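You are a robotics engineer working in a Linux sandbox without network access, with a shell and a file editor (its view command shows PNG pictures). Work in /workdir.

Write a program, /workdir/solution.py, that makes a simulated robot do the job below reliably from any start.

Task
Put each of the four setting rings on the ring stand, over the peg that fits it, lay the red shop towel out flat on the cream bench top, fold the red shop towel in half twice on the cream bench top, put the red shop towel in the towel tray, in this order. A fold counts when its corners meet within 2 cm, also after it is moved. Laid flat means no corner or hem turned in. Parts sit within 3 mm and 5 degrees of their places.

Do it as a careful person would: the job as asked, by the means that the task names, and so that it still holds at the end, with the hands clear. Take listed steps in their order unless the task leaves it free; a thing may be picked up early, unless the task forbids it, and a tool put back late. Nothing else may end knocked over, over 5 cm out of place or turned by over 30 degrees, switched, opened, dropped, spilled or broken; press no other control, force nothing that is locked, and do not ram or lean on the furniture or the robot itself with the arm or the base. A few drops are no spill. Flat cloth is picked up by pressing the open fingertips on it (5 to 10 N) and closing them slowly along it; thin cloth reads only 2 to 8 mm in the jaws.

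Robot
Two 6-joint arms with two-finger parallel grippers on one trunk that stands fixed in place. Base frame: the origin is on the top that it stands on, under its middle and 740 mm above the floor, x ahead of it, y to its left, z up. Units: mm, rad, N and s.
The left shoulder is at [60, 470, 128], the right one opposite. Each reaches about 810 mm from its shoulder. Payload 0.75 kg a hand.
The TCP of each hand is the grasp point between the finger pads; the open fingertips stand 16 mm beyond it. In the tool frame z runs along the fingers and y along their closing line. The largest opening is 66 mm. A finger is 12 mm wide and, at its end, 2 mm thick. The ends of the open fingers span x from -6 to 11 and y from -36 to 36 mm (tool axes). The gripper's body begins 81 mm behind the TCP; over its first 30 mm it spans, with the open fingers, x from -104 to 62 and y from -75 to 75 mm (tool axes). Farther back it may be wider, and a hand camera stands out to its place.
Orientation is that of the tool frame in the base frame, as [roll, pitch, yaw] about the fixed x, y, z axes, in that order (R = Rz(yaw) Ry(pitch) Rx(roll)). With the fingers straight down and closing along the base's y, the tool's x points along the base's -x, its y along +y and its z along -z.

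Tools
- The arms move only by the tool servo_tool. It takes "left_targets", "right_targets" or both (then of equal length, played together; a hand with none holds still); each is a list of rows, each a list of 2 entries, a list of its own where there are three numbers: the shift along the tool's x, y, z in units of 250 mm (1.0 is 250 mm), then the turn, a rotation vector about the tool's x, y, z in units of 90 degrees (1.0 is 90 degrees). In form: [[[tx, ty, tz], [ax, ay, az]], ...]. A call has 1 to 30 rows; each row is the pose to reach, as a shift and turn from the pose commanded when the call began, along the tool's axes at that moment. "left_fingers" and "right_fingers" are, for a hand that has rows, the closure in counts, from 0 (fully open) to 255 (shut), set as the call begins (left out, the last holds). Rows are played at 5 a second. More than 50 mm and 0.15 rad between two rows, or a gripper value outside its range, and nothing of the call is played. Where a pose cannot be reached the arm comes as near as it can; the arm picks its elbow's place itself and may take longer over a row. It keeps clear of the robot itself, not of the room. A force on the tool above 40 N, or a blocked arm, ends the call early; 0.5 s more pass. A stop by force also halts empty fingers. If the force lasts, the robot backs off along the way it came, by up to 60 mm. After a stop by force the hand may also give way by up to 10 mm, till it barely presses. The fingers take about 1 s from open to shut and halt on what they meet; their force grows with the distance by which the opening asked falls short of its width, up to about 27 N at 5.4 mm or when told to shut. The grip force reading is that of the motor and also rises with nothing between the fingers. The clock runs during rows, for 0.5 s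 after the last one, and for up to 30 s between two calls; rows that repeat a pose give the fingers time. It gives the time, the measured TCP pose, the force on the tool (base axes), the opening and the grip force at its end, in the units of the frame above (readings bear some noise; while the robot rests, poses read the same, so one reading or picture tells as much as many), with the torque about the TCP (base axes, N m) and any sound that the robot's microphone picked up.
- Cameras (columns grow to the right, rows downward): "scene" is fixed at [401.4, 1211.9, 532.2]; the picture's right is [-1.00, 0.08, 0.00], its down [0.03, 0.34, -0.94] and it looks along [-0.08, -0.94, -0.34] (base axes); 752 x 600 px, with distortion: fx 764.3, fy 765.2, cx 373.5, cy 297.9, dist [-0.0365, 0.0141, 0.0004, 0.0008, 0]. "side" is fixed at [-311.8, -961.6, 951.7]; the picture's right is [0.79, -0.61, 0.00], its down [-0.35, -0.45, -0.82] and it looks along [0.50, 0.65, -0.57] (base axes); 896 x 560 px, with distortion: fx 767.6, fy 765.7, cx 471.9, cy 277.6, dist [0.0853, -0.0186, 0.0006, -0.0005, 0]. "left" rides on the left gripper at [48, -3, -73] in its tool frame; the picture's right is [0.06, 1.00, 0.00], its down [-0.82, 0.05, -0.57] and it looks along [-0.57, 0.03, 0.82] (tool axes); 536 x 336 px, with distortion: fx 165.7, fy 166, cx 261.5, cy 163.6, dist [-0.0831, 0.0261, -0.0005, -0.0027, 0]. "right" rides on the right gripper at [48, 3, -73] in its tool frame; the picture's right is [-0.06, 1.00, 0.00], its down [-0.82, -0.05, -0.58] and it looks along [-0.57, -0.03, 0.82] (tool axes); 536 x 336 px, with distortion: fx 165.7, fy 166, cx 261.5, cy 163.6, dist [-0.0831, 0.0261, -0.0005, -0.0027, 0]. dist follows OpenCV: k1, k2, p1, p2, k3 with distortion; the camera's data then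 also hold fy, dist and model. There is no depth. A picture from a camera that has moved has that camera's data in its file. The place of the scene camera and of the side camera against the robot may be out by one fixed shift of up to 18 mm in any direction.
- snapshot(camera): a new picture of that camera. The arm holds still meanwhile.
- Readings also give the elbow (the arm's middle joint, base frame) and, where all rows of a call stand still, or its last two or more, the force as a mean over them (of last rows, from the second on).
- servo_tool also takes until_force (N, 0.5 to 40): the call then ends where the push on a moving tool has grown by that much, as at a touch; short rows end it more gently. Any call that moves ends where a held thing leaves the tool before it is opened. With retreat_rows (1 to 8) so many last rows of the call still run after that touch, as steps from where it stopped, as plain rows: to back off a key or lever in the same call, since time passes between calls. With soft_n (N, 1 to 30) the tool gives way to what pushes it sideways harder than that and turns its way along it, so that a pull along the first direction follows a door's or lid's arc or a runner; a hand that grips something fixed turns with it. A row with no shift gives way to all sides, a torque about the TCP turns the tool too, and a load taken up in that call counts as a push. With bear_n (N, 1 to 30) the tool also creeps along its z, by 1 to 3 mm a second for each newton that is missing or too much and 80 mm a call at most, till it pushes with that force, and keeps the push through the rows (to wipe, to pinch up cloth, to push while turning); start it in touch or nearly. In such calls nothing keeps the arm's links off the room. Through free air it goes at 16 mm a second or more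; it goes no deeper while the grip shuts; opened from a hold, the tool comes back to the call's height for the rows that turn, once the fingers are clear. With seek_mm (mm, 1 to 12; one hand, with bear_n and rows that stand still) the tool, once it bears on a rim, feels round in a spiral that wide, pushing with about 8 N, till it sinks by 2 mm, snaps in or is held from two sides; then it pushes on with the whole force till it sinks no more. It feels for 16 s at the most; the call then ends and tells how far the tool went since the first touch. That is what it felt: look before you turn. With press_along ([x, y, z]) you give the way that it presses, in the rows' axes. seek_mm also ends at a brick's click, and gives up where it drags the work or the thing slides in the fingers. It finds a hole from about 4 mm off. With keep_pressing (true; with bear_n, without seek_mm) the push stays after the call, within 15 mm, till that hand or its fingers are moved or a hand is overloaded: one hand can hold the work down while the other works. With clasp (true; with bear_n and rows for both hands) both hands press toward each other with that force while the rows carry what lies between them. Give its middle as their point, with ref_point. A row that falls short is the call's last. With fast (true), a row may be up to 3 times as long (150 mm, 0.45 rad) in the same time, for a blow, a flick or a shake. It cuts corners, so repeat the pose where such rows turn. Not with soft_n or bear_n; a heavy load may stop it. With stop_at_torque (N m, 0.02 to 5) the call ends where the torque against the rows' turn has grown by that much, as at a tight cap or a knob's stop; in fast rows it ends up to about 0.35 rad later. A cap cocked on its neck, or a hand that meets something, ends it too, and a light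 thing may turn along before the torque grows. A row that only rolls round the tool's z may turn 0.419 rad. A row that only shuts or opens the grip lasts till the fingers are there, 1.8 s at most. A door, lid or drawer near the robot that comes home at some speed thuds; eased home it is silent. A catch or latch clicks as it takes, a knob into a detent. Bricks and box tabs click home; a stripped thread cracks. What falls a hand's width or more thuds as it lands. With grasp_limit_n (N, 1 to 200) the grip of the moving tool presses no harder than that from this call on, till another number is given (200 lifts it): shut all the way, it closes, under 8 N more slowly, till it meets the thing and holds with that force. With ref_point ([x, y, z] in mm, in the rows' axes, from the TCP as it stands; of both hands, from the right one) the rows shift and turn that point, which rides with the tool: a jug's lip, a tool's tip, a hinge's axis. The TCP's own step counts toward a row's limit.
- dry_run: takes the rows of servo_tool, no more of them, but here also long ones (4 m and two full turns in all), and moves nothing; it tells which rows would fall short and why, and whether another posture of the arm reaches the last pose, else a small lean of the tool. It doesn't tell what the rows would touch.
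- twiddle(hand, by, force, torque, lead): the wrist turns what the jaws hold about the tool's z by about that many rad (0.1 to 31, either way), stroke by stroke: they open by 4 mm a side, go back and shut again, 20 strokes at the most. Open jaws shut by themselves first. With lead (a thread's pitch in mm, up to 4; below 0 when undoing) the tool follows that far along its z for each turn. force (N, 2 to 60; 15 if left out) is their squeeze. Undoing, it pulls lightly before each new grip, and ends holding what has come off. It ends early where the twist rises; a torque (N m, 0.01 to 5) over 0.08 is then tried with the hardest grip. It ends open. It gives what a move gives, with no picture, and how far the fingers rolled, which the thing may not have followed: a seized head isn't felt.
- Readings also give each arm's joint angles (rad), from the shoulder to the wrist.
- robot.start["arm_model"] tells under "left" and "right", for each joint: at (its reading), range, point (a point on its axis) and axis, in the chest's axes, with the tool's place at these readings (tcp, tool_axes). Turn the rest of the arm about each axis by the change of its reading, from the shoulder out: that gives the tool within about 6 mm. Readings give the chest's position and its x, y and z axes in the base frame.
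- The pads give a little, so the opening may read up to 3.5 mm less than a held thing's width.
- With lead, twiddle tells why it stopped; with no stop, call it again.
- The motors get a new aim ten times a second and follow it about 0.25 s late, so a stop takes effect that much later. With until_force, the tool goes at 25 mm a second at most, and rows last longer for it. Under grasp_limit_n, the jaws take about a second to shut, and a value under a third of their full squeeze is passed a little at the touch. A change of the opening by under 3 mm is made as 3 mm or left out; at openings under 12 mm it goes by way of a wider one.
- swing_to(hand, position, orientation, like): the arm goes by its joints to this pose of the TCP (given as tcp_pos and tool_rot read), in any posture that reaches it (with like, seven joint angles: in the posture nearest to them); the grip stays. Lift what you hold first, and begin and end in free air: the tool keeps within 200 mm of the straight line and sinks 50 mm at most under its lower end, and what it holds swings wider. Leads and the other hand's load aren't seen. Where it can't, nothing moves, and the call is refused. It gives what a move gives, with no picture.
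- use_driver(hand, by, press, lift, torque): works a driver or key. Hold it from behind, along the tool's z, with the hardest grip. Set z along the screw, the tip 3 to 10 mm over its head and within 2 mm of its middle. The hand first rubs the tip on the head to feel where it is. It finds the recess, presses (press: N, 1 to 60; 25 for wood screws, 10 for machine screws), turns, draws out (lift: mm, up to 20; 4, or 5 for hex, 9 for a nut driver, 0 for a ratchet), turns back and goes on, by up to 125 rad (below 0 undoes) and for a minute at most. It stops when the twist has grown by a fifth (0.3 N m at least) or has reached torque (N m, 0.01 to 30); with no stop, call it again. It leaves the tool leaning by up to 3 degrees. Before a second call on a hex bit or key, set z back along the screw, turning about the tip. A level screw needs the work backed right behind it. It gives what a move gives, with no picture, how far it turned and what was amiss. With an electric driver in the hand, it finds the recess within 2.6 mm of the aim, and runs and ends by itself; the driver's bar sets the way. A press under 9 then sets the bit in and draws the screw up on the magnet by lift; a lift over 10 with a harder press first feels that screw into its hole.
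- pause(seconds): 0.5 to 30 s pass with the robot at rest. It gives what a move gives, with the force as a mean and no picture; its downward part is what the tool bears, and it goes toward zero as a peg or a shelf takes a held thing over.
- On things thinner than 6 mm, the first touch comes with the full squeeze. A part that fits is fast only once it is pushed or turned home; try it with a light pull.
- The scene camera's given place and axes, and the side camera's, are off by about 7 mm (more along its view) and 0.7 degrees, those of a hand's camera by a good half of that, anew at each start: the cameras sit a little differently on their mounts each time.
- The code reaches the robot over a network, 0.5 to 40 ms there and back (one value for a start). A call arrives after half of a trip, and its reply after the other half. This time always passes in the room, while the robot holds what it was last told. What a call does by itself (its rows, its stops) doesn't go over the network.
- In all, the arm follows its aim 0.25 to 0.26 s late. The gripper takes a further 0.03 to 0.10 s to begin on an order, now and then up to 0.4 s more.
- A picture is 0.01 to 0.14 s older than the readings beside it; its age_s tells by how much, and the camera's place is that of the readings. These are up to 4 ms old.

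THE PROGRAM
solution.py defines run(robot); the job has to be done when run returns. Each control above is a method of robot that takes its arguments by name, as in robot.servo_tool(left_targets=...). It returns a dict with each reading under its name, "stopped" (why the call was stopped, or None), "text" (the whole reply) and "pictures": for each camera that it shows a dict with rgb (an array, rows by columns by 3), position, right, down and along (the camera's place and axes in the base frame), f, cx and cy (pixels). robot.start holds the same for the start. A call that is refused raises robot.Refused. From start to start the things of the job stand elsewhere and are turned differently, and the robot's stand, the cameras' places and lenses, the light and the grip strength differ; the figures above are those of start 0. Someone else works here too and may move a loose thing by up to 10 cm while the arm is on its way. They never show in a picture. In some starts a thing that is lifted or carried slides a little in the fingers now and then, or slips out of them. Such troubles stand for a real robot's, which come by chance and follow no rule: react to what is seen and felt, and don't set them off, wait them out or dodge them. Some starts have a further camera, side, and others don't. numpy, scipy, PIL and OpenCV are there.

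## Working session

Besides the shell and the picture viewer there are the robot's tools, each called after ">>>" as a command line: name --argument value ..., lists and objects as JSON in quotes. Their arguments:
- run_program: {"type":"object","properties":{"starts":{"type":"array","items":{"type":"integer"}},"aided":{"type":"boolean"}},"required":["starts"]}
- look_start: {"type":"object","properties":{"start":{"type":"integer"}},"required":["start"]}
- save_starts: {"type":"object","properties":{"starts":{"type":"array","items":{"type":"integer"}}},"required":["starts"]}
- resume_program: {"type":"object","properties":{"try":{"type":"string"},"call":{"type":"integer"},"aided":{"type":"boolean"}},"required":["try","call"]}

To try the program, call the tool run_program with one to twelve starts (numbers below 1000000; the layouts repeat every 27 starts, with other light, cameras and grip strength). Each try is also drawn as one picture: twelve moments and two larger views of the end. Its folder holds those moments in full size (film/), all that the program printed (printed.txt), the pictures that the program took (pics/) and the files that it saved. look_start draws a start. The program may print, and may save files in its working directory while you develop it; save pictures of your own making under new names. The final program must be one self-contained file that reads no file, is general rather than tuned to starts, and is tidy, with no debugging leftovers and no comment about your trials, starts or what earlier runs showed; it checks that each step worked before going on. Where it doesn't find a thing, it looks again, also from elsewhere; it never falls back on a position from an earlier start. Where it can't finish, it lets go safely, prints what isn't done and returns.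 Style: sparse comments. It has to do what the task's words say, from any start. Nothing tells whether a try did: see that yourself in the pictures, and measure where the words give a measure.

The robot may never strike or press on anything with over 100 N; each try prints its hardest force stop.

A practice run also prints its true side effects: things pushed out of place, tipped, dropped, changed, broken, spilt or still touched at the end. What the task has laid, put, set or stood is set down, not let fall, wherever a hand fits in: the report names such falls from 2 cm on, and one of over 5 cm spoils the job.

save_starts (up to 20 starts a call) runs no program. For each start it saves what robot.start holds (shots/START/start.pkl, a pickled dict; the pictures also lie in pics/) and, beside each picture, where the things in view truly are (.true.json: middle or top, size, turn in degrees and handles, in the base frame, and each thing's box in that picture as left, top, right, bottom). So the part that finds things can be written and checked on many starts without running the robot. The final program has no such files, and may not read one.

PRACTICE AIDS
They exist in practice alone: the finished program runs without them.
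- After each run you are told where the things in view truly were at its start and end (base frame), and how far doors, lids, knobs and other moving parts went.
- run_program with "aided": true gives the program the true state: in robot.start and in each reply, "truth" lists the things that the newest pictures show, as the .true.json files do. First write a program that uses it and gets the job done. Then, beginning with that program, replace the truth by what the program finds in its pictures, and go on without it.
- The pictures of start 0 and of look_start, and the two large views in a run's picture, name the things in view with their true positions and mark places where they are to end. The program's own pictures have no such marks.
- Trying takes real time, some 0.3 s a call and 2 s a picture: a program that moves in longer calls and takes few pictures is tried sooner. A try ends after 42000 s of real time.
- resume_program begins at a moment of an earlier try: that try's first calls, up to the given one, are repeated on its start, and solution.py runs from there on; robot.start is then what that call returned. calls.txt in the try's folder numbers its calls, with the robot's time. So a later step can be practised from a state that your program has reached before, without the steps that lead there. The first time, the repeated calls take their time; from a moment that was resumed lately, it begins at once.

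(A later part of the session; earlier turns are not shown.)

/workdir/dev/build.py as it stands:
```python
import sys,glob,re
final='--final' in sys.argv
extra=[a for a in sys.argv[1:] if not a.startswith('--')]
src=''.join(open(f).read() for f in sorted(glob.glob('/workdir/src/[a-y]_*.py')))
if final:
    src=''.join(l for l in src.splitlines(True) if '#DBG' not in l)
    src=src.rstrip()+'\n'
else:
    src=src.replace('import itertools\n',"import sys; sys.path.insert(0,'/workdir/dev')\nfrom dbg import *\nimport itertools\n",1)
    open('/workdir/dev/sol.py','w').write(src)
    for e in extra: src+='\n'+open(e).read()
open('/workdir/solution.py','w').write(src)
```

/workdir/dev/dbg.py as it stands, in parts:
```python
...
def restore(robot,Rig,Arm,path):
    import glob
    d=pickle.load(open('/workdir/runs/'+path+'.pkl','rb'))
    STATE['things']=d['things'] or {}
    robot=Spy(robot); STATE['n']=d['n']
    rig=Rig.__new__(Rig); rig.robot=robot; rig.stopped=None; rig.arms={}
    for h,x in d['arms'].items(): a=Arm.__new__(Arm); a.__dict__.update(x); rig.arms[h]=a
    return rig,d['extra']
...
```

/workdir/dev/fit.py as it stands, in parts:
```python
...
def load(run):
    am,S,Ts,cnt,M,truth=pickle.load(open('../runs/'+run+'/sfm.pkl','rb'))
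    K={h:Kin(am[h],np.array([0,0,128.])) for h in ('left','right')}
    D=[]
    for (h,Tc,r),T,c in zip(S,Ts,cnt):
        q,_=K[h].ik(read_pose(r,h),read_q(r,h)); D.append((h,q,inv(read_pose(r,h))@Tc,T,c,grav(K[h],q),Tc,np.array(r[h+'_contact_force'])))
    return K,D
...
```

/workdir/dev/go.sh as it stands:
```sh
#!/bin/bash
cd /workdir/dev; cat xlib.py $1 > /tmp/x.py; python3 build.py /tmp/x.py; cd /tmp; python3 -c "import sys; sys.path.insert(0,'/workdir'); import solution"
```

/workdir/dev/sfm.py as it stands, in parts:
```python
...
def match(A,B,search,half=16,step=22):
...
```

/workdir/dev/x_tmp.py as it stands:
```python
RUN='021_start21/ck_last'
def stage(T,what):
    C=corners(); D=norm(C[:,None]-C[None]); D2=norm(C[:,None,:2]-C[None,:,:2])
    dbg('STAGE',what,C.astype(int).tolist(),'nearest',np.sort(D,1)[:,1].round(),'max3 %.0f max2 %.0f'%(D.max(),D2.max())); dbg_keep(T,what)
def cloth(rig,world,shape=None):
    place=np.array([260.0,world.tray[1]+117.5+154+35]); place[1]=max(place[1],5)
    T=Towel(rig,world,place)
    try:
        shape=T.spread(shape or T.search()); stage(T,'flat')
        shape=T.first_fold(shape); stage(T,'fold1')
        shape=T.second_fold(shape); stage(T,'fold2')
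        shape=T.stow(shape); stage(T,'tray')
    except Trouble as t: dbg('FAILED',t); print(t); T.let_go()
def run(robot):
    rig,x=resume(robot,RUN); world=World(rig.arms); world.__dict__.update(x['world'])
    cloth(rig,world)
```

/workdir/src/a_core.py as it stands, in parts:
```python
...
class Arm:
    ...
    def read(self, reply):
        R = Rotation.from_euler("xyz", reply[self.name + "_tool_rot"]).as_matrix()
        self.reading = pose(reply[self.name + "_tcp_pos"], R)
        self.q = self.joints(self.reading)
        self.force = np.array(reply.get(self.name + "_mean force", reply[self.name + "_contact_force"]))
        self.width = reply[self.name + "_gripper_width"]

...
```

```bash
cd /workdir && cat src/b_calib.py src/c_scene.py
```

```text
# ---------------------------------------------------------------- self-calibration

# TCP (y as for the left arm), heading, lean and the way of the lean
SURVEY = [((330, 500, 270), 0.0, 0.0, 0.0), ((490, 440, 250), -0.1, 0.2, -0.1),
          ((470, 200, 260), 0.0, 0.25, -0.5), ((400, 60, 220), 0.2, 0.35, -0.9),
          ((300, 40, 240), -1.0, 0.2, -1.0), ((260, 150, 320), -1.1, -0.2, -1.1),
          ((230, 120, 170), -2.3, 0.0, 0.0), ((330, 130, 150), -0.6, 0.35, -2.0),
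          ((340, 200, 190), 1.0, 0.2, 0.8), ((250, 260, 280), 0.0, -0.1, 0.0)]


def speckle(view, grid):
    """The bench's fine pattern as seen from above, and where it is seen."""
    tone = view.tones(1.2)
    light = tone[..., 0]
    slope = np.hypot(cv2.Sobel(light, cv2.CV_32F, 1, 0), cv2.Sobel(light, cv2.CV_32F, 0, 1)) / 8
    bare = (norm(tone[..., 1:]) < 0.09) & (light > -0.75) & (slope < 0.022) & (view.rgb.max(2) < 252)
    points = grid.points()
    layers = np.dstack([blur(np.log(view.rgb.mean(2) + 5), 0.6), grow(bare, -2)]).astype(np.float32)
    top = view.sample(layers, points)
    seen = ((top[..., 1] > 0.99) & (view.grain(points) < 4)).astype(np.float32)

    def mean(image, sigma):
        return blur(image * seen, sigma) / (blur(seen, sigma) + 1e-6)

    band = (mean(top[..., 0], 1.0) - mean(top[..., 0], 3.5)) * seen
    return np.clip(band / (np.sqrt(mean(band * band, 7)) + 1e-3), -2.5, 2.5), seen


def match_speckle(first, second, search, half=16, stride=18):
    """Raster indices of patches of one top view and of their matches in another."""
    (a, seen_a), (b, seen_b) = first, second
    shared = cv2.blur(seen_a * seen_b, (2 * half + 1,) * 2)
    r = half + search
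    found = []
    for i, j in np.argwhere(shared[r:-r:stride, r:-r:stride] > 0.65) * stride + r:
        patch = a[i - half:i + half + 1, j - half:j + half + 1]
        score = cv2.matchTemplate(b[i - r:i + r + 1, j - r:j + r + 1], patch, cv2.TM_CCORR) / patch.size
        _, best, _, (x, y) = cv2.minMaxLoc(score)
        if best < 0.3 or not (0 < x < 2 * search and 0 < y < 2 * search):
            continue
        dy, dx = [0.5 * (p - n) / (p - 2 * best + n - 1e-9)
                  for p, n in (score[[y - 1, y + 1], x], score[y, [x - 1, x + 1]])]
        score[max(0, y - 3):y + 4, max(0, x - 3):x + 4] = 0
        if score.max() < 0.8 * best:
            found.append([[i, j], [i + y + dy - search, j + x + dx - search]])
    return np.array(found).reshape(-1, 2, 2)


def calibrate(arms, views):
    """Fit joint offsets and camera mounts so that all views agree on the bench's pattern."""
    grid = Grid((0, -680), (740, 680), 2.0)
    spread = np.tile([0.04] * 6 + [6.0] * 3 + [0.005] * 3, 2)

    def adopt(x):
        for arm, p in zip(arms.values(), (x * spread).reshape(2, 12)):
            arm.offset, arm.mount_error = p[:6], pose(p[6:9], rot(p[9:]))
        for view in views:
            view.place()

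    def misfit(x):
        adopt(x)
        T = np.array([view.T for view in views])
        A, B = T[pairs[:, 0]], T[pairs[:, 1]]
        d = np.einsum("nij,nj->ni", A[:, :3, :3], rays[:, 0])
        p = A[:, :3, 3] - d * (A[:, 2, 3] / d[:, 2])[:, None]
        c = np.einsum("nji,nj->ni", B[:, :3, :3], p - B[:, :3, 3])
        return (c[:, :2] / c[:, 2:] - rays[:, 1, :2]) * views[0].K[0, 0]

    x = np.zeros(24)
    adopt(x)
    for search, scales in ((28, (12, 5, 2)), (14, (4, 1.5)), (4, (1.0, 0.6))):
        tops = [speckle(view, grid) for view in views]
        pairs, rays = [], []
        for i, j in itertools.combinations(range(len(views)), 2):
            for ends in at(grid.place(match_speckle(tops[i], tops[j], search)), 0):
                c = np.array([carry(invert(views[k].T), p) for k, p in zip((i, j), ends)])
                pairs.append((i, j))
                rays.append(c / c[:, 2:])
        if len(pairs) < 40:
            return False
        pairs, rays = np.array(pairs), np.array(rays)
        for scale in scales:
            for _ in range(2):
                weight = 1 / np.hypot(scale, norm(misfit(x)))[:, None]
                x = least_squares(lambda p: np.r_[(misfit(p) * weight).ravel(), 2 * p], x, max_nfev=3).x
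        error = norm(misfit(x))
        dbg('calib', search, len(error), 'median', np.median(error), 'good', np.mean(error < 1.2))  #DBG
    across = np.array([views[i].arm is not views[j].arm for i, j in pairs])
    dbg('across', np.sum(across & (error < 1.2)), (x * spread).reshape(2, 12) * ([1000] * 6 + [1] * 3 + [1000] * 3))  #DBG
    return np.sum(error < 1.2) > 200 and np.sum(across & (error < 1.2)) > 25


def survey(rig, rise=0.0):
    """Pictures of the whole bench from both hands, one arm at a time."""
    views = []
    rig.travel({h: arm.rest for h, arm in rig.arms.items()}, floor=200)
    for hand, arm in rig.arms.items():
        side = np.sign(arm.shoulder[1])
        mounts, taken = [], []
        for (x, y, z), heading, lean, toward in SURVEY:
            goal = pose([x, side * y, z + rise], attitude(side * heading, lean, side * toward))
            rig.travel({hand: goal}, rest=0)
            rig.pause()
            taken.append(rig.look(hand))
            mounts.append(invert(arm.reading) @ arm.tool(taken[-1].q))
        rig.travel({hand: arm.rest}, rest=0)
        # the mount as given, freed from the readings' noise
        drift = pose(np.median([T[:3, 3] for T in mounts], 0), rot(np.median([turn_of(T[:3, :3]) for T in mounts], 0)))
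        arm.mount_given = drift @ arm.mount_given
        for view in taken:
            view.q = arm.joints(arm.tool(view.q) @ invert(drift))
            view.place()
        views += taken
    return views


# ---------------------------------------------------------------- the things on the bench

RINGS = ("tiny", "small", "middle", "large")
OUTER = np.array([16.0, 19.0, 23.0, 27.0])
BORE = np.array([4.0, 7.0, 10.0, 14.0])
PEG_AT = np.array([-92.0, -40.0, 18.0, 84.0])
RING_HIGH, BASE_HIGH, PEG_HIGH, TRAY_HIGH, HEAP_HIGH = 16.0, 20.0, 42.0, 30.0, 85.0
STAND_HALF = np.array([120.0, 34.0])
TRAY_HALF = np.array([117.5, 117.5])

BRIGHT, STEEL, BROWN, BLUE = np.eye(4)


def traits(tone):
    """How bright, steely, brown and blue each place is; each steps by about 1 at a thing's edge."""
    light, red, blue = np.moveaxis(tone, -1, 0)
    steel = np.clip(6 * (blue - red), -0.3, 1.2) * np.clip((0.45 - blue) / 0.15, 0, 1)
    return np.stack([1.2 * light, steel, 1.6 * (red - blue), 0.8 * (blue - red)], -1)


def is_red(tone):
    return tone[..., 1] + tone[..., 2] - np.maximum(tone[..., 2] - 0.15, 0) * 2 > 0.36


def top_view(views, grid, z):
    """The tones at height z, each place from the views that show it best."""
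    points = grid.points(z)
    total, weights = 0.0, 1e-12
    for view in views:
        tone = view.sample(view.unhidden(), points, np.nan)
        weight = np.isfinite(tone[..., :1]) / np.maximum(view.grain(points), 0.3)[..., None] ** 6
        total, weights = total + np.nan_to_num(tone) * weight, weights + weight
    return (total / weights).astype(np.float32), weights[..., 0] > 1e-6


def fit_outline(views, outline, place, spread, reaches, hide=None):
    """Snap a modelled outline to the edges in the pictures; gives the place and how well it agrees."""
    place, spread = np.array(place, float), np.array(spread, float)
    tones = [traits(view.unhidden(0.6)) for view in views]
    for view, tone in zip(views, tones):
        if hide is not None:
            tone[view.cover(hide)] = np.nan
    agree, seen = 0, 1
    for reach in reaches:
        rows, seen = [], 1
        for view, tone in zip(views, tones):
            points, normals, weights = outline(view.eye, place)
            grain = view.grain(points)
            t = np.linspace(-1, 1, 41) * (reach + 1.5 * grain[:, None])
            profile = view.sample(tone, points[:, None] + at(normals, 0)[:, None] * t[..., None], np.nan)
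            profile = np.einsum("ntc,nc->nt", profile, weights)
            k = int(np.clip(1.3 * np.median(grain / (t[:, 1] - t[:, 0])), 1, 10))
            fall = np.nan_to_num(profile[:, :-2 * k] - profile[:, 2 * k:])
            ridge = np.maximum(fall - 0.75 * fall.max(1, keepdims=True), 0) + 1e-9
            offset = np.sum(ridge * t[:, k:-k], 1) / ridge.sum(1)
            visible = np.isfinite(profile[:, 20]) & (grain < 4)
            sight, slopes = points - view.eye, []
            for nudge in np.diag(spread):
                d = (outline(view.eye, place + 1e-4 * nudge)[0] - points) / 1e-4
                slopes.append(np.sum(normals * (d - sight * d[:, 2:] / sight[:, 2:])[:, :2], 1))
            rows.append(np.column_stack(slopes + [offset, 0.3 + 0.35 * grain])[visible & (fall.max(1) > 0.18)])
            seen += visible.sum()
        rows = np.vstack(rows)
        if len(rows) < 8:
            return place, 0, 0.0
        slopes, offset, noise = rows[:, :-2], rows[:, -2], rows[:, -1]
        step = np.zeros(len(place))
        for scale in (reach, reach / 2, reach / 4, reach / 4):
            weight = 1 / noise / np.hypot(1, (offset - slopes @ step) / max(scale, 0.7))
            A = slopes * weight[:, None]
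            step = np.linalg.solve(A.T @ A + np.eye(len(place)), A.T @ (offset * weight))
        place = place + step * spread
        agree = np.sum(np.abs(offset - slopes @ step) < 1.6 * noise + 0.2)
    return place, agree, agree / seen


def box_outline(eye, place, half, high, weights):
    points, normals = [], []
    for normal in np.round(compass(4)):
        reach = np.abs(across(normal)) @ half - 6
        edge = carry(frame(place), at(normal * half + np.outer(np.arange(-reach, reach, 9), across(normal)), 0))
        normal = frame(place)[:2, :2] @ normal
        points.append(at(edge, 0.0 if (eye - edge[0])[:2] @ normal > 0 else high))
        normals.append(np.tile(normal, (len(edge), 1)))
    points = np.vstack(points)
    return points, np.vstack(normals), np.tile(weights, (len(points), 1))


def tray_outline(eye, place):
    return box_outline(eye, place, TRAY_HALF, TRAY_HIGH, BLUE)


def pegs_of(stand):
    return stand[:2] + np.outer(PEG_AT, way(stand[2]))


def stand_outline(eye, place, seated=()):
    parts = [box_outline(eye, place, STAND_HALF - 0.7, BASE_HIGH, BROWN - BRIGHT / 4)]
    normals = compass(24)
    for i, centre in enumerate(pegs_of(place)):
        radius, high = (OUTER[i], BASE_HIGH + RING_HIGH) if i in seated else (BORE[i], PEG_HIGH - 2)
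        weights = BROWN if i in seated else (BROWN - BRIGHT) / 2
        facing = (eye[:2] - centre) @ normals.T > radius
        points = at(centre + radius * normals, np.where(facing, BASE_HIGH, high))
        parts.append((points, -normals, np.tile(weights, (len(points), 1))))
    return [np.vstack(p) for p in zip(*parts)]


def fit_ring(view, i, centre, reaches=(3, 1.5, 1.5)):
    """Refine the middle of a ring's top face; also gives the share of its edges that is there."""
    normals = compass(36)
    edges = at(np.vstack([(OUTER[i] - 0.3) * normals, (BORE[i] - 0.3) * normals]), 0)

    def outline(eye, place):
        return at(place, centre[2]) + edges, np.vstack([normals, -normals]), np.repeat([STEEL, BRIGHT], len(normals), 0)

    place, agree, share = fit_outline([view], outline, centre[:2], (5, 5), reaches)
    return at(place, centre[2]), share * (agree > 15)


def fit_held_ring(view, i, centre):
    """The top face's middle of a ring between the fingers, whatever lies behind it, and how distinct it is."""
    light = view.tones(0.8)[..., 0]
    slope = np.dstack([cv2.Sobel(light, cv2.CV_32F, 1, 0), cv2.Sobel(light, cv2.CV_32F, 0, 1)]) / 8
    shifts = np.stack(np.meshgrid(*[np.arange(-15, 15.1, 0.3)] * 2), -1).reshape(-1, 1, 2)
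    score = 0.0
    for radius, signed in ((OUTER[i] - 0.3, False), (BORE[i] - 0.2, True)):
        pixels = view.project(centre + at(radius * compass(40), 0))
        normals = unit(across(np.roll(pixels, -1, 0) - np.roll(pixels, 1, 0)))
        normals *= np.sign(np.sum(normals * (pixels - pixels.mean(0))))
        rise = np.sum(cv2.remap(slope, (pixels + shifts).astype(np.float32), None, cv2.INTER_LINEAR) * normals, -1)
        score = score + np.sqrt(np.maximum(rise, 0) if signed else np.abs(rise)).mean(1)
    sight = unit(view.rays(view.project(centre) + shifts[score.argmax(), 0]))
    return view.eye + sight * norm(centre - view.eye), score.max() / np.median(score)


def ring_likeness(tone, cell):
    """For each size, how much each place of a top view looks like that ring."""
    steel = np.clip(traits(tone) @ STEEL, 0, 1) * (tone[..., 0] > -1.2)
    light = np.clip(tone[..., 0], -1.3, 0.1)
    span = np.arange(-int(34 / cell), int(34 / cell) + 1) * cell
    r = np.hypot(*np.meshgrid(span, span))

    def mean(image, inner, outer):
        kernel = np.clip(np.minimum(r - inner, outer - r) / cell + 0.5, 0, 1)
        return cv2.filter2D(image.astype(np.float32), -1, kernel / kernel.sum())

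    scores = []
    for outer, bore in zip(OUTER, BORE):
        face = mean(steel, outer - 4, outer - 0.5) - mean(steel, outer + 1, outer + 4.5)
        hole = mean(light, bore + 0.5, bore + 3.5) - mean(light, bore - 3.5, bore - 0.5)
        scores.append(np.sqrt(np.maximum(face, 0) * np.clip(hole / 0.5, 0, 1)) * mean(steel, bore + 2, outer - 2))
    return np.array(scores)


def spot_rings(views, grid, allowed, z=RING_HIGH):
    """Places that look like rings, each with its likeness to the four sizes."""
    tone, seen = top_view(views, grid, z)
    scores = ring_likeness(tone, grid.cell) * (allowed & seen)
    found = []
    for _ in range(6):
        i, j = np.unravel_index(scores.max(0).argmax(), grid.shape)
        if scores[:, i, j].max() < 0.2:
            break
        near = norm(grid.xy - grid.xy[i, j])
        found.append((at(grid.xy[i, j], z), scores[:, near < 5].max(1)))
        scores[:, near < 28] = 0
    return found


def rectangle_of(grid, mask):
    """Middle, direction of the long side and the two lengths of a blob."""
    (x, y), (a, b), turn = cv2.minAreaRect(grid.xy[mask])
    return np.array([x, y, np.radians(turn) + (0 if a > b else np.pi / 2)]), max(a, b), min(a, b)


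def box_gap(points, place, half, high):
    local = np.abs(carry(invert(frame(place)), points)[..., :2]) - half
    return solid_gap(np.concatenate([local, points[..., 2:] - high], -1))


def post_gap(points, centre, radius, high):
    return solid_gap(np.stack([norm(points[..., :2] - centre[:2]) - radius, points[..., 2] - high], -1))


def solid_gap(d):
    return norm(np.maximum(d, 0)) + np.minimum(d.max(-1), 0)


def hand_points(width):
    """Points on the outside of a hand, in its tool frame."""
    points = [(x, side * (width / 2 + y), TIP - s)
              for s in (0, 5, 11, 18, 27, 40, 60, 80) for side in (1, -1)
              for x in (-6 - 0.15 * s, 0, 6 + 0.3 * s) for y in (0, min(2 + 0.42 * s, 34))]
    points += itertools.product((-35, 35), (-75, -38, 0, 38, 75), (-81, -111))
    points += [(x, y, z) for x, z in ((-70, -85), (-104, -85), (-125, -115), (-100, -140)) for y in (-25, 25)]
    points += [(x, y, z) for x, z in ((52, -70), (62, -81), (64, -110)) for y in (-15, 15)]
    points += itertools.product((-40, 40), (-40, 40), (-150, -200))
    return np.array(points, float)


class World:
    """Where things were last seen."""

    def __init__(self, arms):
        self.bases = [arm.shoulder[:2] for arm in arms.values()]
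        self.low = self.high = self.tray = self.stand = self.heap = None
        self.rings, self.seated = {}, set()

    def on_bench(self, xy, margin=0.0):
        xy = np.asarray(xy)[..., :2]
        return np.all((xy > self.low + margin) & (xy < self.high - margin), -1)

    def robot_gap(self, points):
        gaps = [post_gap(points, np.zeros(2), 58, 170), post_gap(points, np.zeros(2), 28, 2000)]
        for base in self.bases:
            gaps += [post_gap(points, base, 135, 25), post_gap(points, base, 95, 200)]
        return np.min(gaps, 0)

    def gap(self, points, skip=()):
        """Distance of points from all that stands on or behind the bench."""
        gaps = [self.robot_gap(points), self.high[0] + 15 - points[..., 0]]
        if "tray" not in skip:
            gaps.append(box_gap(points, self.tray, TRAY_HALF, TRAY_HIGH))
        if "stand" not in skip:
            gaps.append(box_gap(points, self.stand, STAND_HALF, BASE_HIGH))
        for i, peg in enumerate(pegs_of(self.stand)):
            if ("peg", i) not in skip:
                gaps.append(post_gap(points, peg, BORE[i], PEG_HIGH))
            if i in self.seated and ("peg", i) not in skip:
                gaps.append(post_gap(points, peg, OUTER[i], BASE_HIGH + RING_HIGH))
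        gaps += [post_gap(points, p, OUTER[i], p[2]) for i, p in self.rings.items() if ("ring", i) not in skip]
        if self.heap is not None and "towel" not in skip:
            gaps += [post_gap(points, p, 14, p[2]) for p in self.heap]
        return np.min(gaps, 0)

    def read(self, views):
        """Find everything in pictures of the whole bench; gives the names of what is missing."""
        grid = Grid((-60, -760), (800, 760), 2.0)
        tone, seen = top_view(views, grid, 0.0)
        bare = seen & (norm(tone[..., 1:]) < 0.06) & (tone[..., 0] > -0.7)
        bare = largest(grow(grow(bare, 4), -9))
        rows, columns = np.flatnonzero(bare.sum(1) > 200), np.flatnonzero(bare.sum(0) > 80)
        if len(rows) < 200 or len(columns) < 400:
            return ["bench"]
        self.low = grid.place([0, columns[0] - 5])
        self.high = grid.place([rows[-1] + 5, columns[-1] + 5])
        grid = Grid(self.low, self.high, 1.5)
        free = self.robot_gap(grid.points(5.0)) > 0
        tone, _ = top_view(views, grid, BASE_HIGH)
        missing = [name for name, found in (("tray", self.find_tray(views, grid, tone)),
                                            ("stand", self.find_stand(views, grid, tone))) if not found]
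        if "stand" not in missing:
            free &= box_gap(grid.points(5.0), self.stand, STAND_HALF, BASE_HIGH) > 0
        self.find_heap(grid, tone)
        self.name_rings(spot_rings(views, grid, free))
        return missing + [RINGS[i] + " ring" for i in range(4) if i not in self.rings and i not in self.seated]

    def around(self, centre, half, cell):
        return Grid(np.maximum(centre[:2] - half, self.low), np.minimum(centre[:2] + half, self.high), cell)

    def read_rings(self, view, centre):
        """Note the rings near a place; gives the sizes seen."""
        grid, sizes = self.around(centre, 170, 1.0), set()
        free = (self.robot_gap(grid.points(5.0)) > 0) & (view.grain(grid.points()) < 3)
        for top, _ in spot_rings([view], grid, free):
            fits = [fit_ring(view, i, top) for i in range(4)]
            i = int(np.argmax([share for _, share in fits]))
            dbg('ring at', top, [round(share, 2) for _, share in fits])  #DBG
            if fits[i][1] > 0.6 and i not in sizes | self.seated:
                self.rings[i] = fits[i][0]
                sizes.add(i)
        return sizes

    def find_tray(self, views, grid, tone):
        blue = largest(grow(grow(traits(tone) @ BLUE > 0.5, -1), 4))
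        if blue.sum() * grid.cell ** 2 < 15000:
            return False
        rough = rectangle_of(grid, blue)[0]
        place, agree, _ = fit_outline(views, tray_outline, rough, (5, 5, 0.1), (25, 12, 5, 3))
        if agree > 35:
            self.tray = place
        return agree > 35

    def find_stand(self, views, grid, tone):
        brown = largest(grow(grow((tone[..., 1] > 0.17) & (tone[..., 2] < -0.08), 2), -4))
        if brown.sum() * grid.cell ** 2 < 3000:
            return False
        rough = rectangle_of(grid, brown)[0]
        fits = [self.fit_stand(views, rough + [*(shift * way(rough[2])), turn], (14, 7, 3, 2))
                for turn in (0, np.pi) for shift in (0, -25, 25)]
        place, agree, share = max(fits, key=lambda fit: fit[1])
        if share > 0.4:
            self.stand = place
        return share > 0.4

    def fit_stand(self, views, place, reaches, hide=None):
        near = sorted(views, key=lambda view: norm(view.eye - at(place, 0)))[:6]
        return fit_outline(near, lambda eye, p: stand_outline(eye, p, self.seated), place, (5, 5, 0.1), reaches, hide)

    def find_heap(self, grid, tone):
        """The towel as a set of posts, higher toward its middle."""
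        red = largest(grow(is_red(tone), -2))
        self.heap = None
        if red.sum() * grid.cell ** 2 > 4000:
            depth = cv2.distanceTransform(red.astype(np.uint8), cv2.DIST_L2, 5) * grid.cell
            every = np.s_[::int(20 / grid.cell), ::int(20 / grid.cell)]
            self.heap = at(grid.xy[every], np.minimum(40 + 2 * depth[every], HEAP_HIGH))[red[every]]

    def name_rings(self, found):
        loose = [i for i in range(4) if i not in self.seated]
        found = found + [(None, np.zeros(4))] * len(loose)
        best = max(itertools.permutations(range(len(found)), len(loose)),
                   key=lambda order: sum(found[k][1][i] for i, k in zip(loose, order)))
        self.rings = {i: found[k][0] for i, k in zip(loose, best) if found[k][1][i] > 0.2}
```

```bash
cd /workdir && cat src/d_rings.py; cat dev/dbg.py; cat dev/xlib.py | head -40; cat dev/x_r1.py; cat dev/see.sh dev/mont.py
```

```text
# ---------------------------------------------------------------- rings

LEANS = np.radians(np.arange(0, 56, 5))


def look_pose(arm, point, distance, heading=None):
    """The most upright pose that shows a point from that far."""
    outward = arm.outward(point)
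    for lean in np.arange(0, 1.2, 0.05):
        R = attitude(outward if heading is None else heading, lean, outward)
        T = pose(point - R[:, 2] * distance, R)
        if arm.reaches(T):
            break
    return T


def look_around(rig, world):
    """Find everything anew."""
    missing = world.read(survey(rig))
    if missing:
        missing = world.read(survey(rig, rise=45))
    dbg('look_around', missing)  #DBG
    return missing


def ring_grip(top, heading, lean):
    """The pose in which a hand holds a ring whose top face is at `top`."""
    R = attitude(heading, lean)
    beyond = (8.5 - 6 * np.sin(lean)) / np.cos(lean)
    return pose(top - 5 * UP + R[:, 2] * (beyond - TIP), R)


def ring_points(top, i):
    rim = at(OUTER[i] * compass(12), 0) + top
    return np.vstack([rim, rim - RING_HIGH * UP])


def peg_viewpoint(T, i):
    """From the pose of a seated ring to one that shows its peg behind the held ring."""
    return shifted(T, at(unit(-T[:2, 0]) * (OUTER[i] + 12 - 70 * norm(T[:2, 2])), 62.0))


class Rings:
    def __init__(self, rig, world):
        self.rig, self.world = rig, world
        self.held = None

    def seat_of(self, i):
        return at(pegs_of(self.world.stand)[i], BASE_HIGH + RING_HIGH)

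    def find(self, i):
        """Look where the ring was, then from farther off."""
        rig, world = self.rig, self.world
        if i in world.rings:
            was = world.rings[i]
            arm = min(rig.arms.values(), key=lambda a: a.span(was))
            rig.make_room(arm.name)
            for back, distance in ((15, 110), (100, 170), (-50, 190)):
                aim = was - at(back * way(arm.outward(was)), 0)
                rig.travel({arm.name: look_pose(arm, aim, distance)}, floor=CLEAR, widths={arm.name: OPEN})
                if i in world.read_rings(rig.look(arm.name), was):
                    return
        raise Lost("can't find the %s ring" % RINGS[i])

    def best_grip(self, arm, top, i, lean, on_peg=False):
        """The roomiest way to hold a ring at that place with that lean, and its cost."""
        skip = [("ring", i)] + (["stand", ("peg", i)] if on_peg else [])
        hand = hand_points(min(OPEN, 2 * OUTER[i] + (10 if on_peg else 18)))
        best = (np.inf, None)
        for turn in np.radians(np.arange(-120, 121, 10)):
            T = ring_grip(top, arm.outward(top) + turn, lean)
            if arm.reaches(T, 600) and (not on_peg or arm.reaches(peg_viewpoint(T, i), 595)):
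                room = self.world.gap(carry(T, hand), skip).min()
                cost = 40 / max(room, 0.1) + 1.5 * abs(turn) + 12 * lean + 0.2 * max(arm.stretch(T) - 578, 0)
                if room > 1.5 and cost < best[0]:
                    best = (cost, T)
        return best

    def free_spot(self, arm, i, lean, other=None):
        """Where one hand can set a ring down, best near its peg, for the other to take it."""
        spots = at(Grid((200, -420), (600, 420), 25.0).xy.reshape(-1, 2), RING_HIGH)
        room = self.world.gap(spots, [("ring", i)])
        cost = 0.1 * norm(spots - (self.seat_of(i) if other else arm.true[:3, 3])) + np.maximum(90 - room, 0)
        cost += np.maximum(arm.span(spots) - 545 - 170 * np.sin(lean), 0)
        cost += np.maximum((other or arm).span(spots) - 545, 0)
        for spot in spots[np.argsort(cost + 1e3 * (room < OUTER[i] + 25))[:60]]:
            T = self.best_grip(arm, spot, i, lean)[1]
            if T is not None:
                return T
        raise Trouble("no room to set a ring down")

    def plan(self, i):
        """The hand, its lean and, if it can't serve the peg itself, the hand that will."""
        arms, top = list(self.rig.arms.values()), self.world.rings[i]
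        picks = np.array([[self.best_grip(a, top, i, lean)[0] for lean in LEANS] for a in arms])
        puts = np.array([[self.best_grip(a, self.seat_of(i), i, lean, True)[0] for lean in LEANS] for a in arms])
        if np.isinf(picks.min()) or np.isinf(puts.min()):
            raise Trouble("the %s ring or its peg is out of reach" % RINGS[i])
        direct = (picks + puts).min() < picks.min() + puts.min() + 12 * LEANS[puts.min(0).argmin()] + 7
        a, k = np.unravel_index((picks + puts if direct else picks).argmin(), picks.shape)
        return arms[a], LEANS[k], None if direct else arms[puts.min(1).argmin()]

    def pick(self, arm, i, lean):
        rig, world, hand = self.rig, self.world, arm.name
        T = self.best_grip(arm, world.rings[i], i, lean)[1]
        rig.make_room(hand)
        rig.travel({hand: shifted(T, 45 * UP - 20 * T[:3, 2])}, floor=CLEAR, widths={hand: OPEN})
        top, share = fit_ring(rig.look(hand), i, world.rings[i], (7, 3, 1.5))
        dbg('pick', RINGS[i], hand, 'lean', np.degrees(lean), 'share', share, 'shift', top - world.rings[i])  #DBG
        if share < 0.55:
            raise Trouble("the %s ring has moved" % RINGS[i])
        T, world.rings[i] = shifted(T, top - world.rings[i]), top
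        rig.move({hand: shifted(T, 30 * UP)}, step=12, widths={hand: 2 * OUTER[i] + 18}, rest=0)
        rig.creep(hand, [shifted(T, z * UP) for z in (17, 6, 0)])
        rig.grip({hand: 0})
        dbg('  width', arm.width, 'D', 2 * OUTER[i], carry(invert(T), arm.true[:3, 3]))  #DBG
        if not -4.5 < arm.width - 2 * OUTER[i] < 2.5:
            rig.grip({hand: 2 * OUTER[i] + 18}, rows=3)
            raise Trouble("missed the %s ring" % RINGS[i])
        self.held = arm, i, lean, carry(invert(arm.true), top) * [1, 0, 1]

    def check_hold(self, view):
        """Where the held ring is, provided that it has stayed put in the fingers."""
        arm, i, _, inside = self.held
        expected = carry(view.tool, inside)
        top, distinct = fit_held_ring(view, i, expected)
        dbg('  hold', distinct, inside, carry(invert(view.tool), top) - inside, 'w', arm.width)  #DBG
        if distinct < 1.6 or norm(top - expected) > 2.2 or arm.width < 2 * OUTER[i] - 5:
            raise Trouble("the %s ring has slipped" % RINGS[i])
        return top

    def bring(self, goal):
        """Carry the ring level, over bare bench where that can be, and as low as the way allows."""
        arm, i, _, inside = self.held
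        here, skip = arm.true, [("ring", i)]
        a, b = here[:2, 3], goal[:2, 3]
        vias = (a + b) / 2 + 40 * Grid((-4, -4), (5, 5), 1.0).xy.reshape(-1, 2)
        t = np.linspace(0, 1, 12)[:, None, None]
        room = self.world.gap(at(np.vstack([a + t * (vias - a), b + t * (vias - b)]), 5.0), skip)
        cost = (norm(vias - a) + norm(vias - b)) * (1 + 5 * np.mean(room < OUTER[i] + 15, 0))
        cost += 0.1 * norm(vias - (a + b) / 2)
        reachable = (arm.span(vias) > 270) & (arm.span(vias) < max(arm.span(a), arm.span(b), 550))
        via = pose(at(vias[np.argmin(cost + 1e4 * ~reachable)], 0), blend(here, goal, 0.5)[:3, :3])
        points = np.vstack([carry(invert(here), ring_points(carry(here, inside), i)), hand_points(2 * OUTER[i])])
        for z in (40.0, 60.0, 85.0, 105.0, 140.0):
            route = [self.rig.raised(arm, T, z) for T in (here, via, goal)]
            swept = [carry(blend(A, B, s), points) for A, B in zip(route, route[1:]) for s in t.ravel()]
            if self.world.gap(np.vstack(swept), skip).min() > 10:
                break
        self.rig.move({arm.name: route + [goal]}, step=25)

    def let_go(self, clearance):
        arm, i, _, _ = self.held
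        self.rig.grip({arm.name: 2 * OUTER[i] + clearance}, rows=3)
        self.held = None
        self.rig.move({arm.name: self.rig.raised(arm, arm.true, arm.true[2, 3] + 30)}, step=8, rest=0)

    def set_down(self, other=None):
        arm, i, lean, inside = self.held
        T = self.free_spot(arm, i, lean, other)
        self.bring(shifted(T, 25 * UP))
        self.rig.move({arm.name: shifted(T, 4 * UP)}, step=8)
        self.rig.press(arm.name, 4)
        dbg('  set down', carry(invert(T), arm.true[:3, 3]))  #DBG
        self.world.rings[i] = at(carry(arm.true, inside), RING_HIGH)
        self.let_go(18)

    def sight_peg(self):
        """Bring the ring over its peg and measure both; gives the pose that seats it."""
        rig, world = self.rig, self.world
        arm, i, lean, _ = self.held
        T = self.best_grip(arm, self.seat_of(i), i, lean, True)[1]
        if T is None:
            raise Trouble("can't get the %s ring over its peg" % RINGS[i])
        self.bring(peg_viewpoint(T, i))
        view = rig.look(arm.name)
        top = self.check_hold(view)
        place, agree, share = world.fit_stand([view], world.stand, (9, 4, 2, 1.5), ring_points(top, i))
        dbg('  stand', place - world.stand, agree, share)  #DBG
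        if share < 0.5 or agree < 25:
            raise Lost("the ring stand has moved")
        world.stand = place
        return pose(self.seat_of(i) - T[:3, :3] @ carry(invert(view.tool), top), T[:3, :3])

    def thread(self):
        rig, (arm, i, _, _) = self.rig, self.held
        T, rim = self.sight_peg(), PEG_HIGH - BASE_HIGH
        rig.move({arm.name: shifted(T, (rim + 32) * UP)}, step=12, rest=0)
        rig.creep(arm.name, [shifted(T, (rim + z) * UP) for z in (19, 10, 4, -2)])
        for wiggle, enough in ((1.5, 4), (2.5, 13), (3.0, 17)):
            rig.press(arm.name, 7.5, wiggle)
            short = arm.true[2, 3] - T[2, 3]
            dbg('  pressed', wiggle, arm.true[:3, 3] - T[:3, 3], arm.force)  #DBG
            if short < enough:
                break
        else:
            rig.move({arm.name: shifted(arm.true, 25 * UP)}, step=8)
            rig.get_in_step(arm.name)
            raise Trouble("the %s ring doesn't go on its peg" % RINGS[i])
        self.let_go(10)
        self.world.rings.pop(i)
        if short > 4:
            self.push_home(arm, i, pose(at(arm.true[:3, 3], T[2, 3]), T[:3, :3]))
        self.world.seated.add(i)

    def push_home(self, arm, i, seat):
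        """Press on the ring's face on both sides of the peg, which also tells its height."""
        rig, face = self.rig, shifted(seat, (RING_HIGH - 2.5) * UP)
        rig.get_in_step(arm.name, shifted(face, 45 * UP))
        rig.grip({arm.name: OUTER[i] + BORE[i]}, rows=3)
        rig.creep(arm.name, [shifted(face, z * UP) for z in (30, 20)])
        rig.press(arm.name, 6)
        short = arm.true[2, 3] - face[2, 3]
        dbg('  pushed home', short)  #DBG
        rig.move({arm.name: rig.raised(arm, arm.true, face[2, 3] + 30)}, step=8, rest=0)
        if short > 5:
            raise Trouble("the %s ring sits high on its peg" % RINGS[i])

    def free_hand(self):
        """After trouble: set down what is still held, or note where it fell."""
        if self.held and self.held[0].width > 2 * OUTER[self.held[1]] - 5:
            try:
                self.set_down()
            except Trouble:
                self.rig.pause()
        if self.held:
            arm, i, _, _ = self.held
            self.rig.pause(1.0)
            if arm.width > 2 * OUTER[i] - 5:
                self.rig.press(arm.name, 4)
            self.world.rings[i] = at(arm.true[:3, 3], RING_HIGH)
            self.let_go(18)

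    def check_stand(self):
        """Forget the rings that aren't seen on their pegs."""
        rig, world = self.rig, self.world
        arm = min(rig.arms.values(), key=lambda a: a.span(world.stand))
        rig.make_room(arm.name)
        for distance in (120, 190):
            aim = at(world.stand[:2] - 25 * way(arm.outward(world.stand)), BASE_HIGH)
            rig.travel({arm.name: look_pose(arm, aim, distance)}, floor=CLEAR, widths={arm.name: OPEN})
            view = rig.look(arm.name)
            place, _, share = world.fit_stand([view], world.stand, (12, 5, 2.5, 2))
            if share > 0.5:
                world.stand = place
                brown = traits(view.unhidden()) @ BROWN
                faces = [view.sample(brown, self.seat_of(i) + at((OUTER[i] - 3) * compass(24), 0)) for i in range(4)]
                dbg('check stand', share, [np.mean(face > 0.5) for face in faces])  #DBG
                world.seated -= {i for i, face in enumerate(faces) if np.mean(face > 0.5) > 0.25}
                return
        raise Lost("the ring stand has moved")

    def seat_all(self):
        world, order, stale = self.world, [0, 1, 2, 3], False
        for _ in range(24):
            loose = [i for i in order if i not in world.seated]
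            try:
                if stale:
                    stale = False
                    look_around(self.rig, world)
                if not loose:
                    self.check_stand()
                    if len(world.seated) == 4:
                        return
                    continue
                self.find(loose[0])
                arm, lean, other = self.plan(loose[0])
                self.pick(arm, loose[0], lean)
                if other is None:
                    self.thread()
                else:
                    self.set_down(other)
            except Trouble as trouble:
                dbg('TROUBLE', trouble)  #DBG
                print('trouble', trouble)  #DBG
                self.free_hand()
                stale = isinstance(trouble, Lost)
                order = [i for i in order if i not in loose[:1]] + loose[:1]


import sys, os, pickle, time, cv2, numpy as np
np.set_printoptions(precision=2,suppress=True,linewidth=220)
STATE={'robot':None,'n':0,'truth':None,'t':0,'views':0}
def _f(a):
    if isinstance(a,(float,np.floating)): return '%.2f'%a
    return str(a)
def dbg(*a):
    with open('log.txt','a') as f: print('[%d %.0fs]'%(STATE['n'],STATE['t']),*[_f(x) for x in a],file=f)
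def truth(name=None):
    T=STATE.setdefault('things',{})
    return T if name is None else T.get(name)
def _note(r):
    if 'time' in r: STATE['t']=r['time']
    for t in r.get('truth') or []:
        STATE.setdefault('things',{})[t['name']+('_top' if 'top' in t else '')]=t
class Spy:
    def __init__(s,robot): s.r=robot; s.start=robot.start; s.Refused=robot.Refused; _note(robot.start); STATE['robot']=s
    def __getattr__(s,n):
        def f(**k):
            r=getattr(s.r,n)(**k); STATE['n']+=1; _note(r); STATE['last']=r; return r
        return f
def dbg_view(v):
    v.call=STATE['n']; v.truth=dict(truth())
    d=dict(call=v.call,hand=v.arm.name,q=v.q,T=v.T,tool=v.tool,K=v.K,dist=v.dist,width=v.width,truth=v.truth,t=STATE['t'],png=cv2.imencode('.png',v.rgb[...,::-1])[1])
    with open('views.pkl','ab') as f: pickle.dump(d,f)
def save(name,obj): pickle.dump(obj,open(name+'.pkl','wb'))
def show(name,img):
    img=np.asarray(img)
    if img.dtype!=np.uint8: img=np.clip(img*255,0,255).astype(np.uint8)
    cv2.imwrite('%04d_%s.png'%(STATE['n'],name),img[...,::-1] if img.ndim==3 else img)
def snap(*cams):
    for c in cams: STATE['robot'].snapshot(camera=c)
def checkpoint(rig,**extra):
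    d=dict(arms={h:dict(a.__dict__) for h,a in rig.arms.items()},n=STATE['n'],things=STATE.get('things'),extra=extra)
    save('ck_%d'%STATE['n'],d); save('ck_last',d); dbg('checkpoint',STATE['n'])
def restore(robot,Rig,Arm,path):
    import glob
    d=pickle.load(open('/workdir/runs/'+path+'.pkl','rb'))
    STATE['things']=d['things'] or {}
    robot=Spy(robot); STATE['n']=d['n']
    rig=Rig.__new__(Rig); rig.robot=robot; rig.stopped=None; rig.arms={}
    for h,x in d['arms'].items(): a=Arm.__new__(Arm); a.__dict__.update(x); rig.arms[h]=a
    return rig,d['extra']
def towel():
    t=truth('red shop towel'); return {k:t[k] for k in t if k not in('name','box')}
def corners():
    t=truth('red shop towel'); return np.array(t['own_corners']) if t else np.zeros((4,3))
def dbg_shape(s,tone):
    if STATE.get('robot') is None: return
    C=corners(); t=truth('red shop towel') or {}
    dbg('shape area %.2f'%s.area,'len',[int(x.length) for x in s.sides],'bow',[int(x.bow) for x in s.sides],'corners',s.corners.round().astype(int).tolist(),'| true',C.astype(int).tolist(),t.get('lies_open'),t.get('top_z'))
    im=np.clip(np.exp(tone[...,:1]+np.stack([tone[...,1]*2-tone[...,2],-tone[...,1]-tone[...,2],tone[...,2]*2-tone[...,1]],-1)/3)*190,0,255).astype(np.uint8)
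    im=np.ascontiguousarray(im); px=lambda p: tuple(np.round((np.array(p)[1::-1]-s.grid.low[::-1])/s.grid.cell).astype(int).tolist())
    for c in s.corners: cv2.circle(im,px(c),3,(0,0,255),1)
    for c in C: cv2.circle(im,px(c),2,(0,255,0),-1)
    j,i=px(s.centre); im=cv2.copyMakeBorder(im,170,170,170,170,0)[i:i+340,j:j+340]
    show('shape',im[::-1,::-1])
def dbg_pinch(what,rig,poses):
    for h,T in poses.items():
        a=rig.arms[h]; tip=lambda T:T[:3,3]+16*T[:3,2]; d=tip(a.true)-tip(T)
        dbg(' ',what,h,'at',tip(T)[:2].round(),'err',d.round(1),'closing %.1f'%(d@T[:3,1]),'lean %.2f'%np.arccos(-T[2,2]),'F',a.force[2],'w',a.width)
def dbg_keep(t,what):
    checkpoint(t.rig,world=t.world.__dict__,place=t.place,what=what)
def tell(rig,h,what):
    a=rig.arms[h]; t=towel()
    dbg(what,h,'tcp',a.true[:3,3],'w',a.width,'F',a.force,'ff',STATE['last'].get(h+'_finger_force'),'stop',rig.stopped)
def tw():
    t=towel(); dbg('towel',np.array(t['own_corners']).astype(int).tolist(),'open',t['lies_open'],'top',t['top_z']); return np.array(t['own_corners'])
def pinch0(rig,h,p,heading,opening=40,depth=12,lean=0.0,toward=None,limit=None):
    a=rig.arms[h]; R=attitude(heading,lean,toward)
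    tip=lambda z: pose(at(p,z)-R[:,2]*TIP,R)
    rig.travel({h:tip(60)},floor=130,widths={h:opening}); rig.move({h:tip(10)},step=15); tell(rig,h,'above')
    rig.move({h:tip(-depth)},step=6,rest=2); tell(rig,h,'pressed')
    rig.grip({h:0},rows=8); tell(rig,h,'shut')
def pinch(rig,h,p,heading,opening=40,force=7,lean=0.0,toward=None,text=False,**kw):
    a=rig.arms[h]; R=attitude(heading,lean,toward)
    tip=lambda z: pose(at(p,z)-R[:,2]*TIP,R)
    rig.travel({h:tip(60)},floor=130,widths={h:opening}); rig.move({h:tip(8)},step=15)
    rig.grip({h:opening},rows=6,bear_n=force); tell(rig,h,'pressed')
    if text: dbg(STATE['last']['text'])
    rig.grip({h:0},rows=7,bear_n=force,**kw); tell(rig,h,'shut')
    if text: dbg(STATE['last']['text'])
    a.forget_command()
def near_heading(a,p,hd): return a.outward(p)+wrap(2*(hd-a.outward(p)))/2
def topview(rig,h,c,name,z=300):
    a=rig.arms[h]; o=a.outward(c); V=[]
    for d in (-100,60):
        rig.travel({h:pose(at(np.array(c[:2])+d*way(o),z),attitude(o,0.15))},widths={h:66}); V.append(rig.look(h))
    G=Grid(np.array(c[:2])-260,np.array(c[:2])+260,1.2); acc=0; wt=1e-9
    for v in V:
        t=v.tones(); ok=grow((t[...,0]>-1.0)|(t[...,1]>0.4),-3).astype(np.float32)
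        w=v.sample(ok,G.points(2))/v.grain(G.points())**6
        acc=acc+v.sample(v.rgb,G.points(2))*w[...,None]; wt=wt+w
    im=np.ascontiguousarray((acc/wt[...,None]).astype(np.uint8))
    for k,q in enumerate(tw()): cv2.putText(im,str(k),tuple(((q[1::-1]-G.low[::-1])/G.cell).astype(int).tolist()),0,.4,(0,255,0),1)
    show(name,im[::-1,::-1])
def lean_for(a,p,heading,least=0.0):
    for l in np.arange(least,1.3,0.05):
        R=attitude(heading,l,a.outward(p)); T=pose(np.array(p,float)-R[:,2]*TIP,R)
        if a.reaches(T,575): return T
    dbg('NO REACH',a.name,p,heading); return T
def pinch2(rig,P,heading,opening=40,force=7):
    A=rig.arms; T={h:lean_for(A[h],at(P[h],0),heading[h]) for h in P}
def rt(i=None):
    S=truth('ring stand'); P=pegs_of(np.r_[S['centre'][:2],np.radians(S['yaw'])])
    for k in range(4):
        if i in (None,k):
            t=truth(RINGS[k]+' setting ring'); dbg('  truth',RINGS[k],np.array(t['centre'])-at(P[k],28),'tilt',t['tilt'],'stand',S['centre'],S['yaw'])
def run(robot):
    robot=Spy(robot); rig=Rig(robot)
    views=survey(rig); dbg('cal',calibrate(rig.arms,views))
    world=World(rig.arms); dbg(world.read(views))
    checkpoint(rig,world=world.__dict__)
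    R=Rings(rig,world); R.seat_all()
    rig.travel({h:a.rest for h,a in rig.arms.items()},floor=CLEAR); snap('scene'); rt()
    checkpoint(rig,world=world.__dict__); print(world.seated)
#!/bin/bash
# see.sh run cols width [cams]
cd /workdir/runs/$1; cut -c1-220 log.txt | grep -v '^left_\|^chest' | tail -${N:-40}; rm -f /tmp/m.png
python3 /workdir/dev/mont.py /tmp/m.png $2 $3 $(ls [0-9]*.png 2>/dev/null) $(ls pics/*.png | grep -v '/000_' | grep -E "${4:-scene|side}")
import sys, cv2, numpy as np
def mont(files, out, cols, w=None):
    ims=[cv2.imread(f) if isinstance(f,str) else f for f in files]
    ims=[i for i in ims if i is not None]
    if w is None: w=ims[0].shape[1]
    h=int(w*ims[0].shape[0]/ims[0].shape[1])
    ims=[cv2.resize(i,(w,h),interpolation=cv2.INTER_AREA if i.shape[1]>w else cv2.INTER_CUBIC) for i in ims]
    while len(ims)%cols: ims.append(np.zeros_like(ims[0]))
    cv2.imwrite(out,np.vstack([np.hstack(ims[i:i+cols]) for i in range(0,len(ims),cols)]))
if __name__=='__main__':
    mont(sys.argv[4:],sys.argv[1],int(sys.argv[2]),int(sys.argv[3]))
```

```bash
cd /workdir && grep -n "^def " dev/xlib.py && cp dev/xlib.py dev/xlib_old.py && python3 - <<'E'
import re
s=open('/workdir/dev/xlib_old.py').read()
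parts=re.split(r'(?m)^(?=def )',s)
keep=[p for p in parts if re.match(r'def (resume|tw)\(',p)]
open('/workdir/dev/xlib.py','w').write(''.join(keep))
E
cat dev/xlib.py; dev/go.sh x_tmp.py; head -2 dev/x_tmp.py
```

```text
1:def tell(rig,h,what):
4:def tw():
6:def pinch0(rig,h,p,heading,opening=40,depth=12,lean=0.0,toward=None,limit=None):
12:def pinch(rig,h,p,heading,opening=40,force=7,lean=0.0,toward=None,text=False,**kw):
21:def near_heading(a,p,hd): return a.outward(p)+wrap(2*(hd-a.outward(p)))/2
22:def topview(rig,h,c,name,z=300):
34:def lean_for(a,p,heading,least=0.0):
39:def pinch2(rig,P,heading,opening=40,force=7):
46:def rest_pose(a): return pose(a.shoulder*[1,1,0]+[260,0,280],attitude(0.0))
47:def two(rig,way_,head,**kw):
52:def close_up(rig,h,p,heading,name,dist=60,lean=0.0):
57:def resume(robot,path):
61:def tip_pose(a,p,heading,roll=0.0):
66:def pinch3(rig,S,force=7,tilt=0.05):
78:def pics(rig,name,hands=HANDS):
80:def tip_lean(a,p,heading,lean,toward):
84:def meet():
86:def pat(rig,h,p,heading,force=5,width=0):
91:def gather(rig,S,W=42,force=7):
101:def meet4():
103:def drape(length,travel,low=12,n=9):
105:def overhead(rig,h,c,name,z=190):
108:def tipR(a,p,R0,toward=None):
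113:def gather2(rig,P,R,W=44,force=8):
123:def fold2(rig,C,W=50,force=10):
def tw():
    t=towel(); dbg('towel',np.array(t['own_corners']).astype(int).tolist(),'open',t['lies_open'],'top',t['top_z']); return np.array(t['own_corners'])
def resume(robot,path):
    rig,extra=restore(robot,Rig,Arm,path)
    for a in rig.arms.values(): a.rest=rest_pose(a)
    return rig,extra
RUN='021_start21/ck_last'
def stage(T,what):
```

```bash
cd /workdir && cat > dev/xlib.py <<'E'
def resume(robot,path):
    return restore(robot,Rig,Arm,path)
E
dev/go.sh x_tmp.py; python3 -c "
import pickle,sys
sys.path.insert(0,'dev')
d=pickle.load(open('runs/021_start21/ck_last.pkl','rb'));print(d['arms']['left'].keys(), d['extra']['world'].keys())"
```

```text
dict_keys(['name', 'limits', 'sign', 'shoulder', 'upper', 'fore', 'hand', 'rest', 'offset', 'mount_given', 'mount_error', 'reading', 'q', 'force', 'width', 'command', 'in_step']) dict_keys(['bases', 'low', 'high', 'tray', 'stand', 'heap', 'rings', 'seated'])
```

>>> resume_program --try "021_start21" --call 224 --aided true

```text
start 21: the program ran to its end; ended at 1170 s after 411 calls; force stops 0; side effects: none; picture: runs/034_start21/film.png
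truly, at the start (base frame, mm): ring stand middle [521.0, 284.0, 21.0], turned -60.0 degrees; tiny setting ring middle [607.0, 20.0, 8.0], turned -121.0 degrees; small setting ring middle [561.0, -173.0, 8.0], turned 176.0 degrees; middle setting ring middle [539.0, -287.0, 8.0], turned 64.0 degrees; large setting ring middle [554.0, -81.0, 8.0], turned -105.0 degrees; red shop towel middle [285.0, 348.0, 17.0], its own corners [[265.0, 345.0, 1.0], [212.0, 300.0, 18.0], [229.0, 296.0, 18.0], [356.0, 419.0, 1.0]], 26% lying open; cream bench top top [335.0, 30.0, 0.0], turned -90.0 degrees; towel tray top [320.0, -320.0, 4.0], turned -90.0 degrees; towel tray middle [320.0, -320.0, 15.0], turned -90.0 degrees
truly, at the end (base frame, mm): ring stand middle [521.0, 284.0, 21.0], turned -60.0 degrees; tiny setting ring middle [475.0, 363.0, 28.0], turned -15.0 degrees; small setting ring middle [501.0, 319.0, 28.0], turned -151.0 degrees; middle setting ring middle [530.0, 269.0, 28.0], turned 121.0 degrees; large setting ring middle [563.0, 211.0, 28.0], turned 66.0 degrees; red shop towel middle [224.0, 130.0, 9.0], its own corners [[179.0, 198.0, 1.0], [296.0, -32.0, 1.0], [154.0, -16.0, 1.0], [181.0, 208.0, 18.0]], 41% lying open; cream bench top top [335.0, 30.0, 0.0], turned -90.0 degrees; towel tray top [320.0, -320.0, 4.0], turned -90.0 degrees; towel tray middle [320.0, -320.0, 15.0], turned -90.0 degrees
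the towel doesn't lie flat
```

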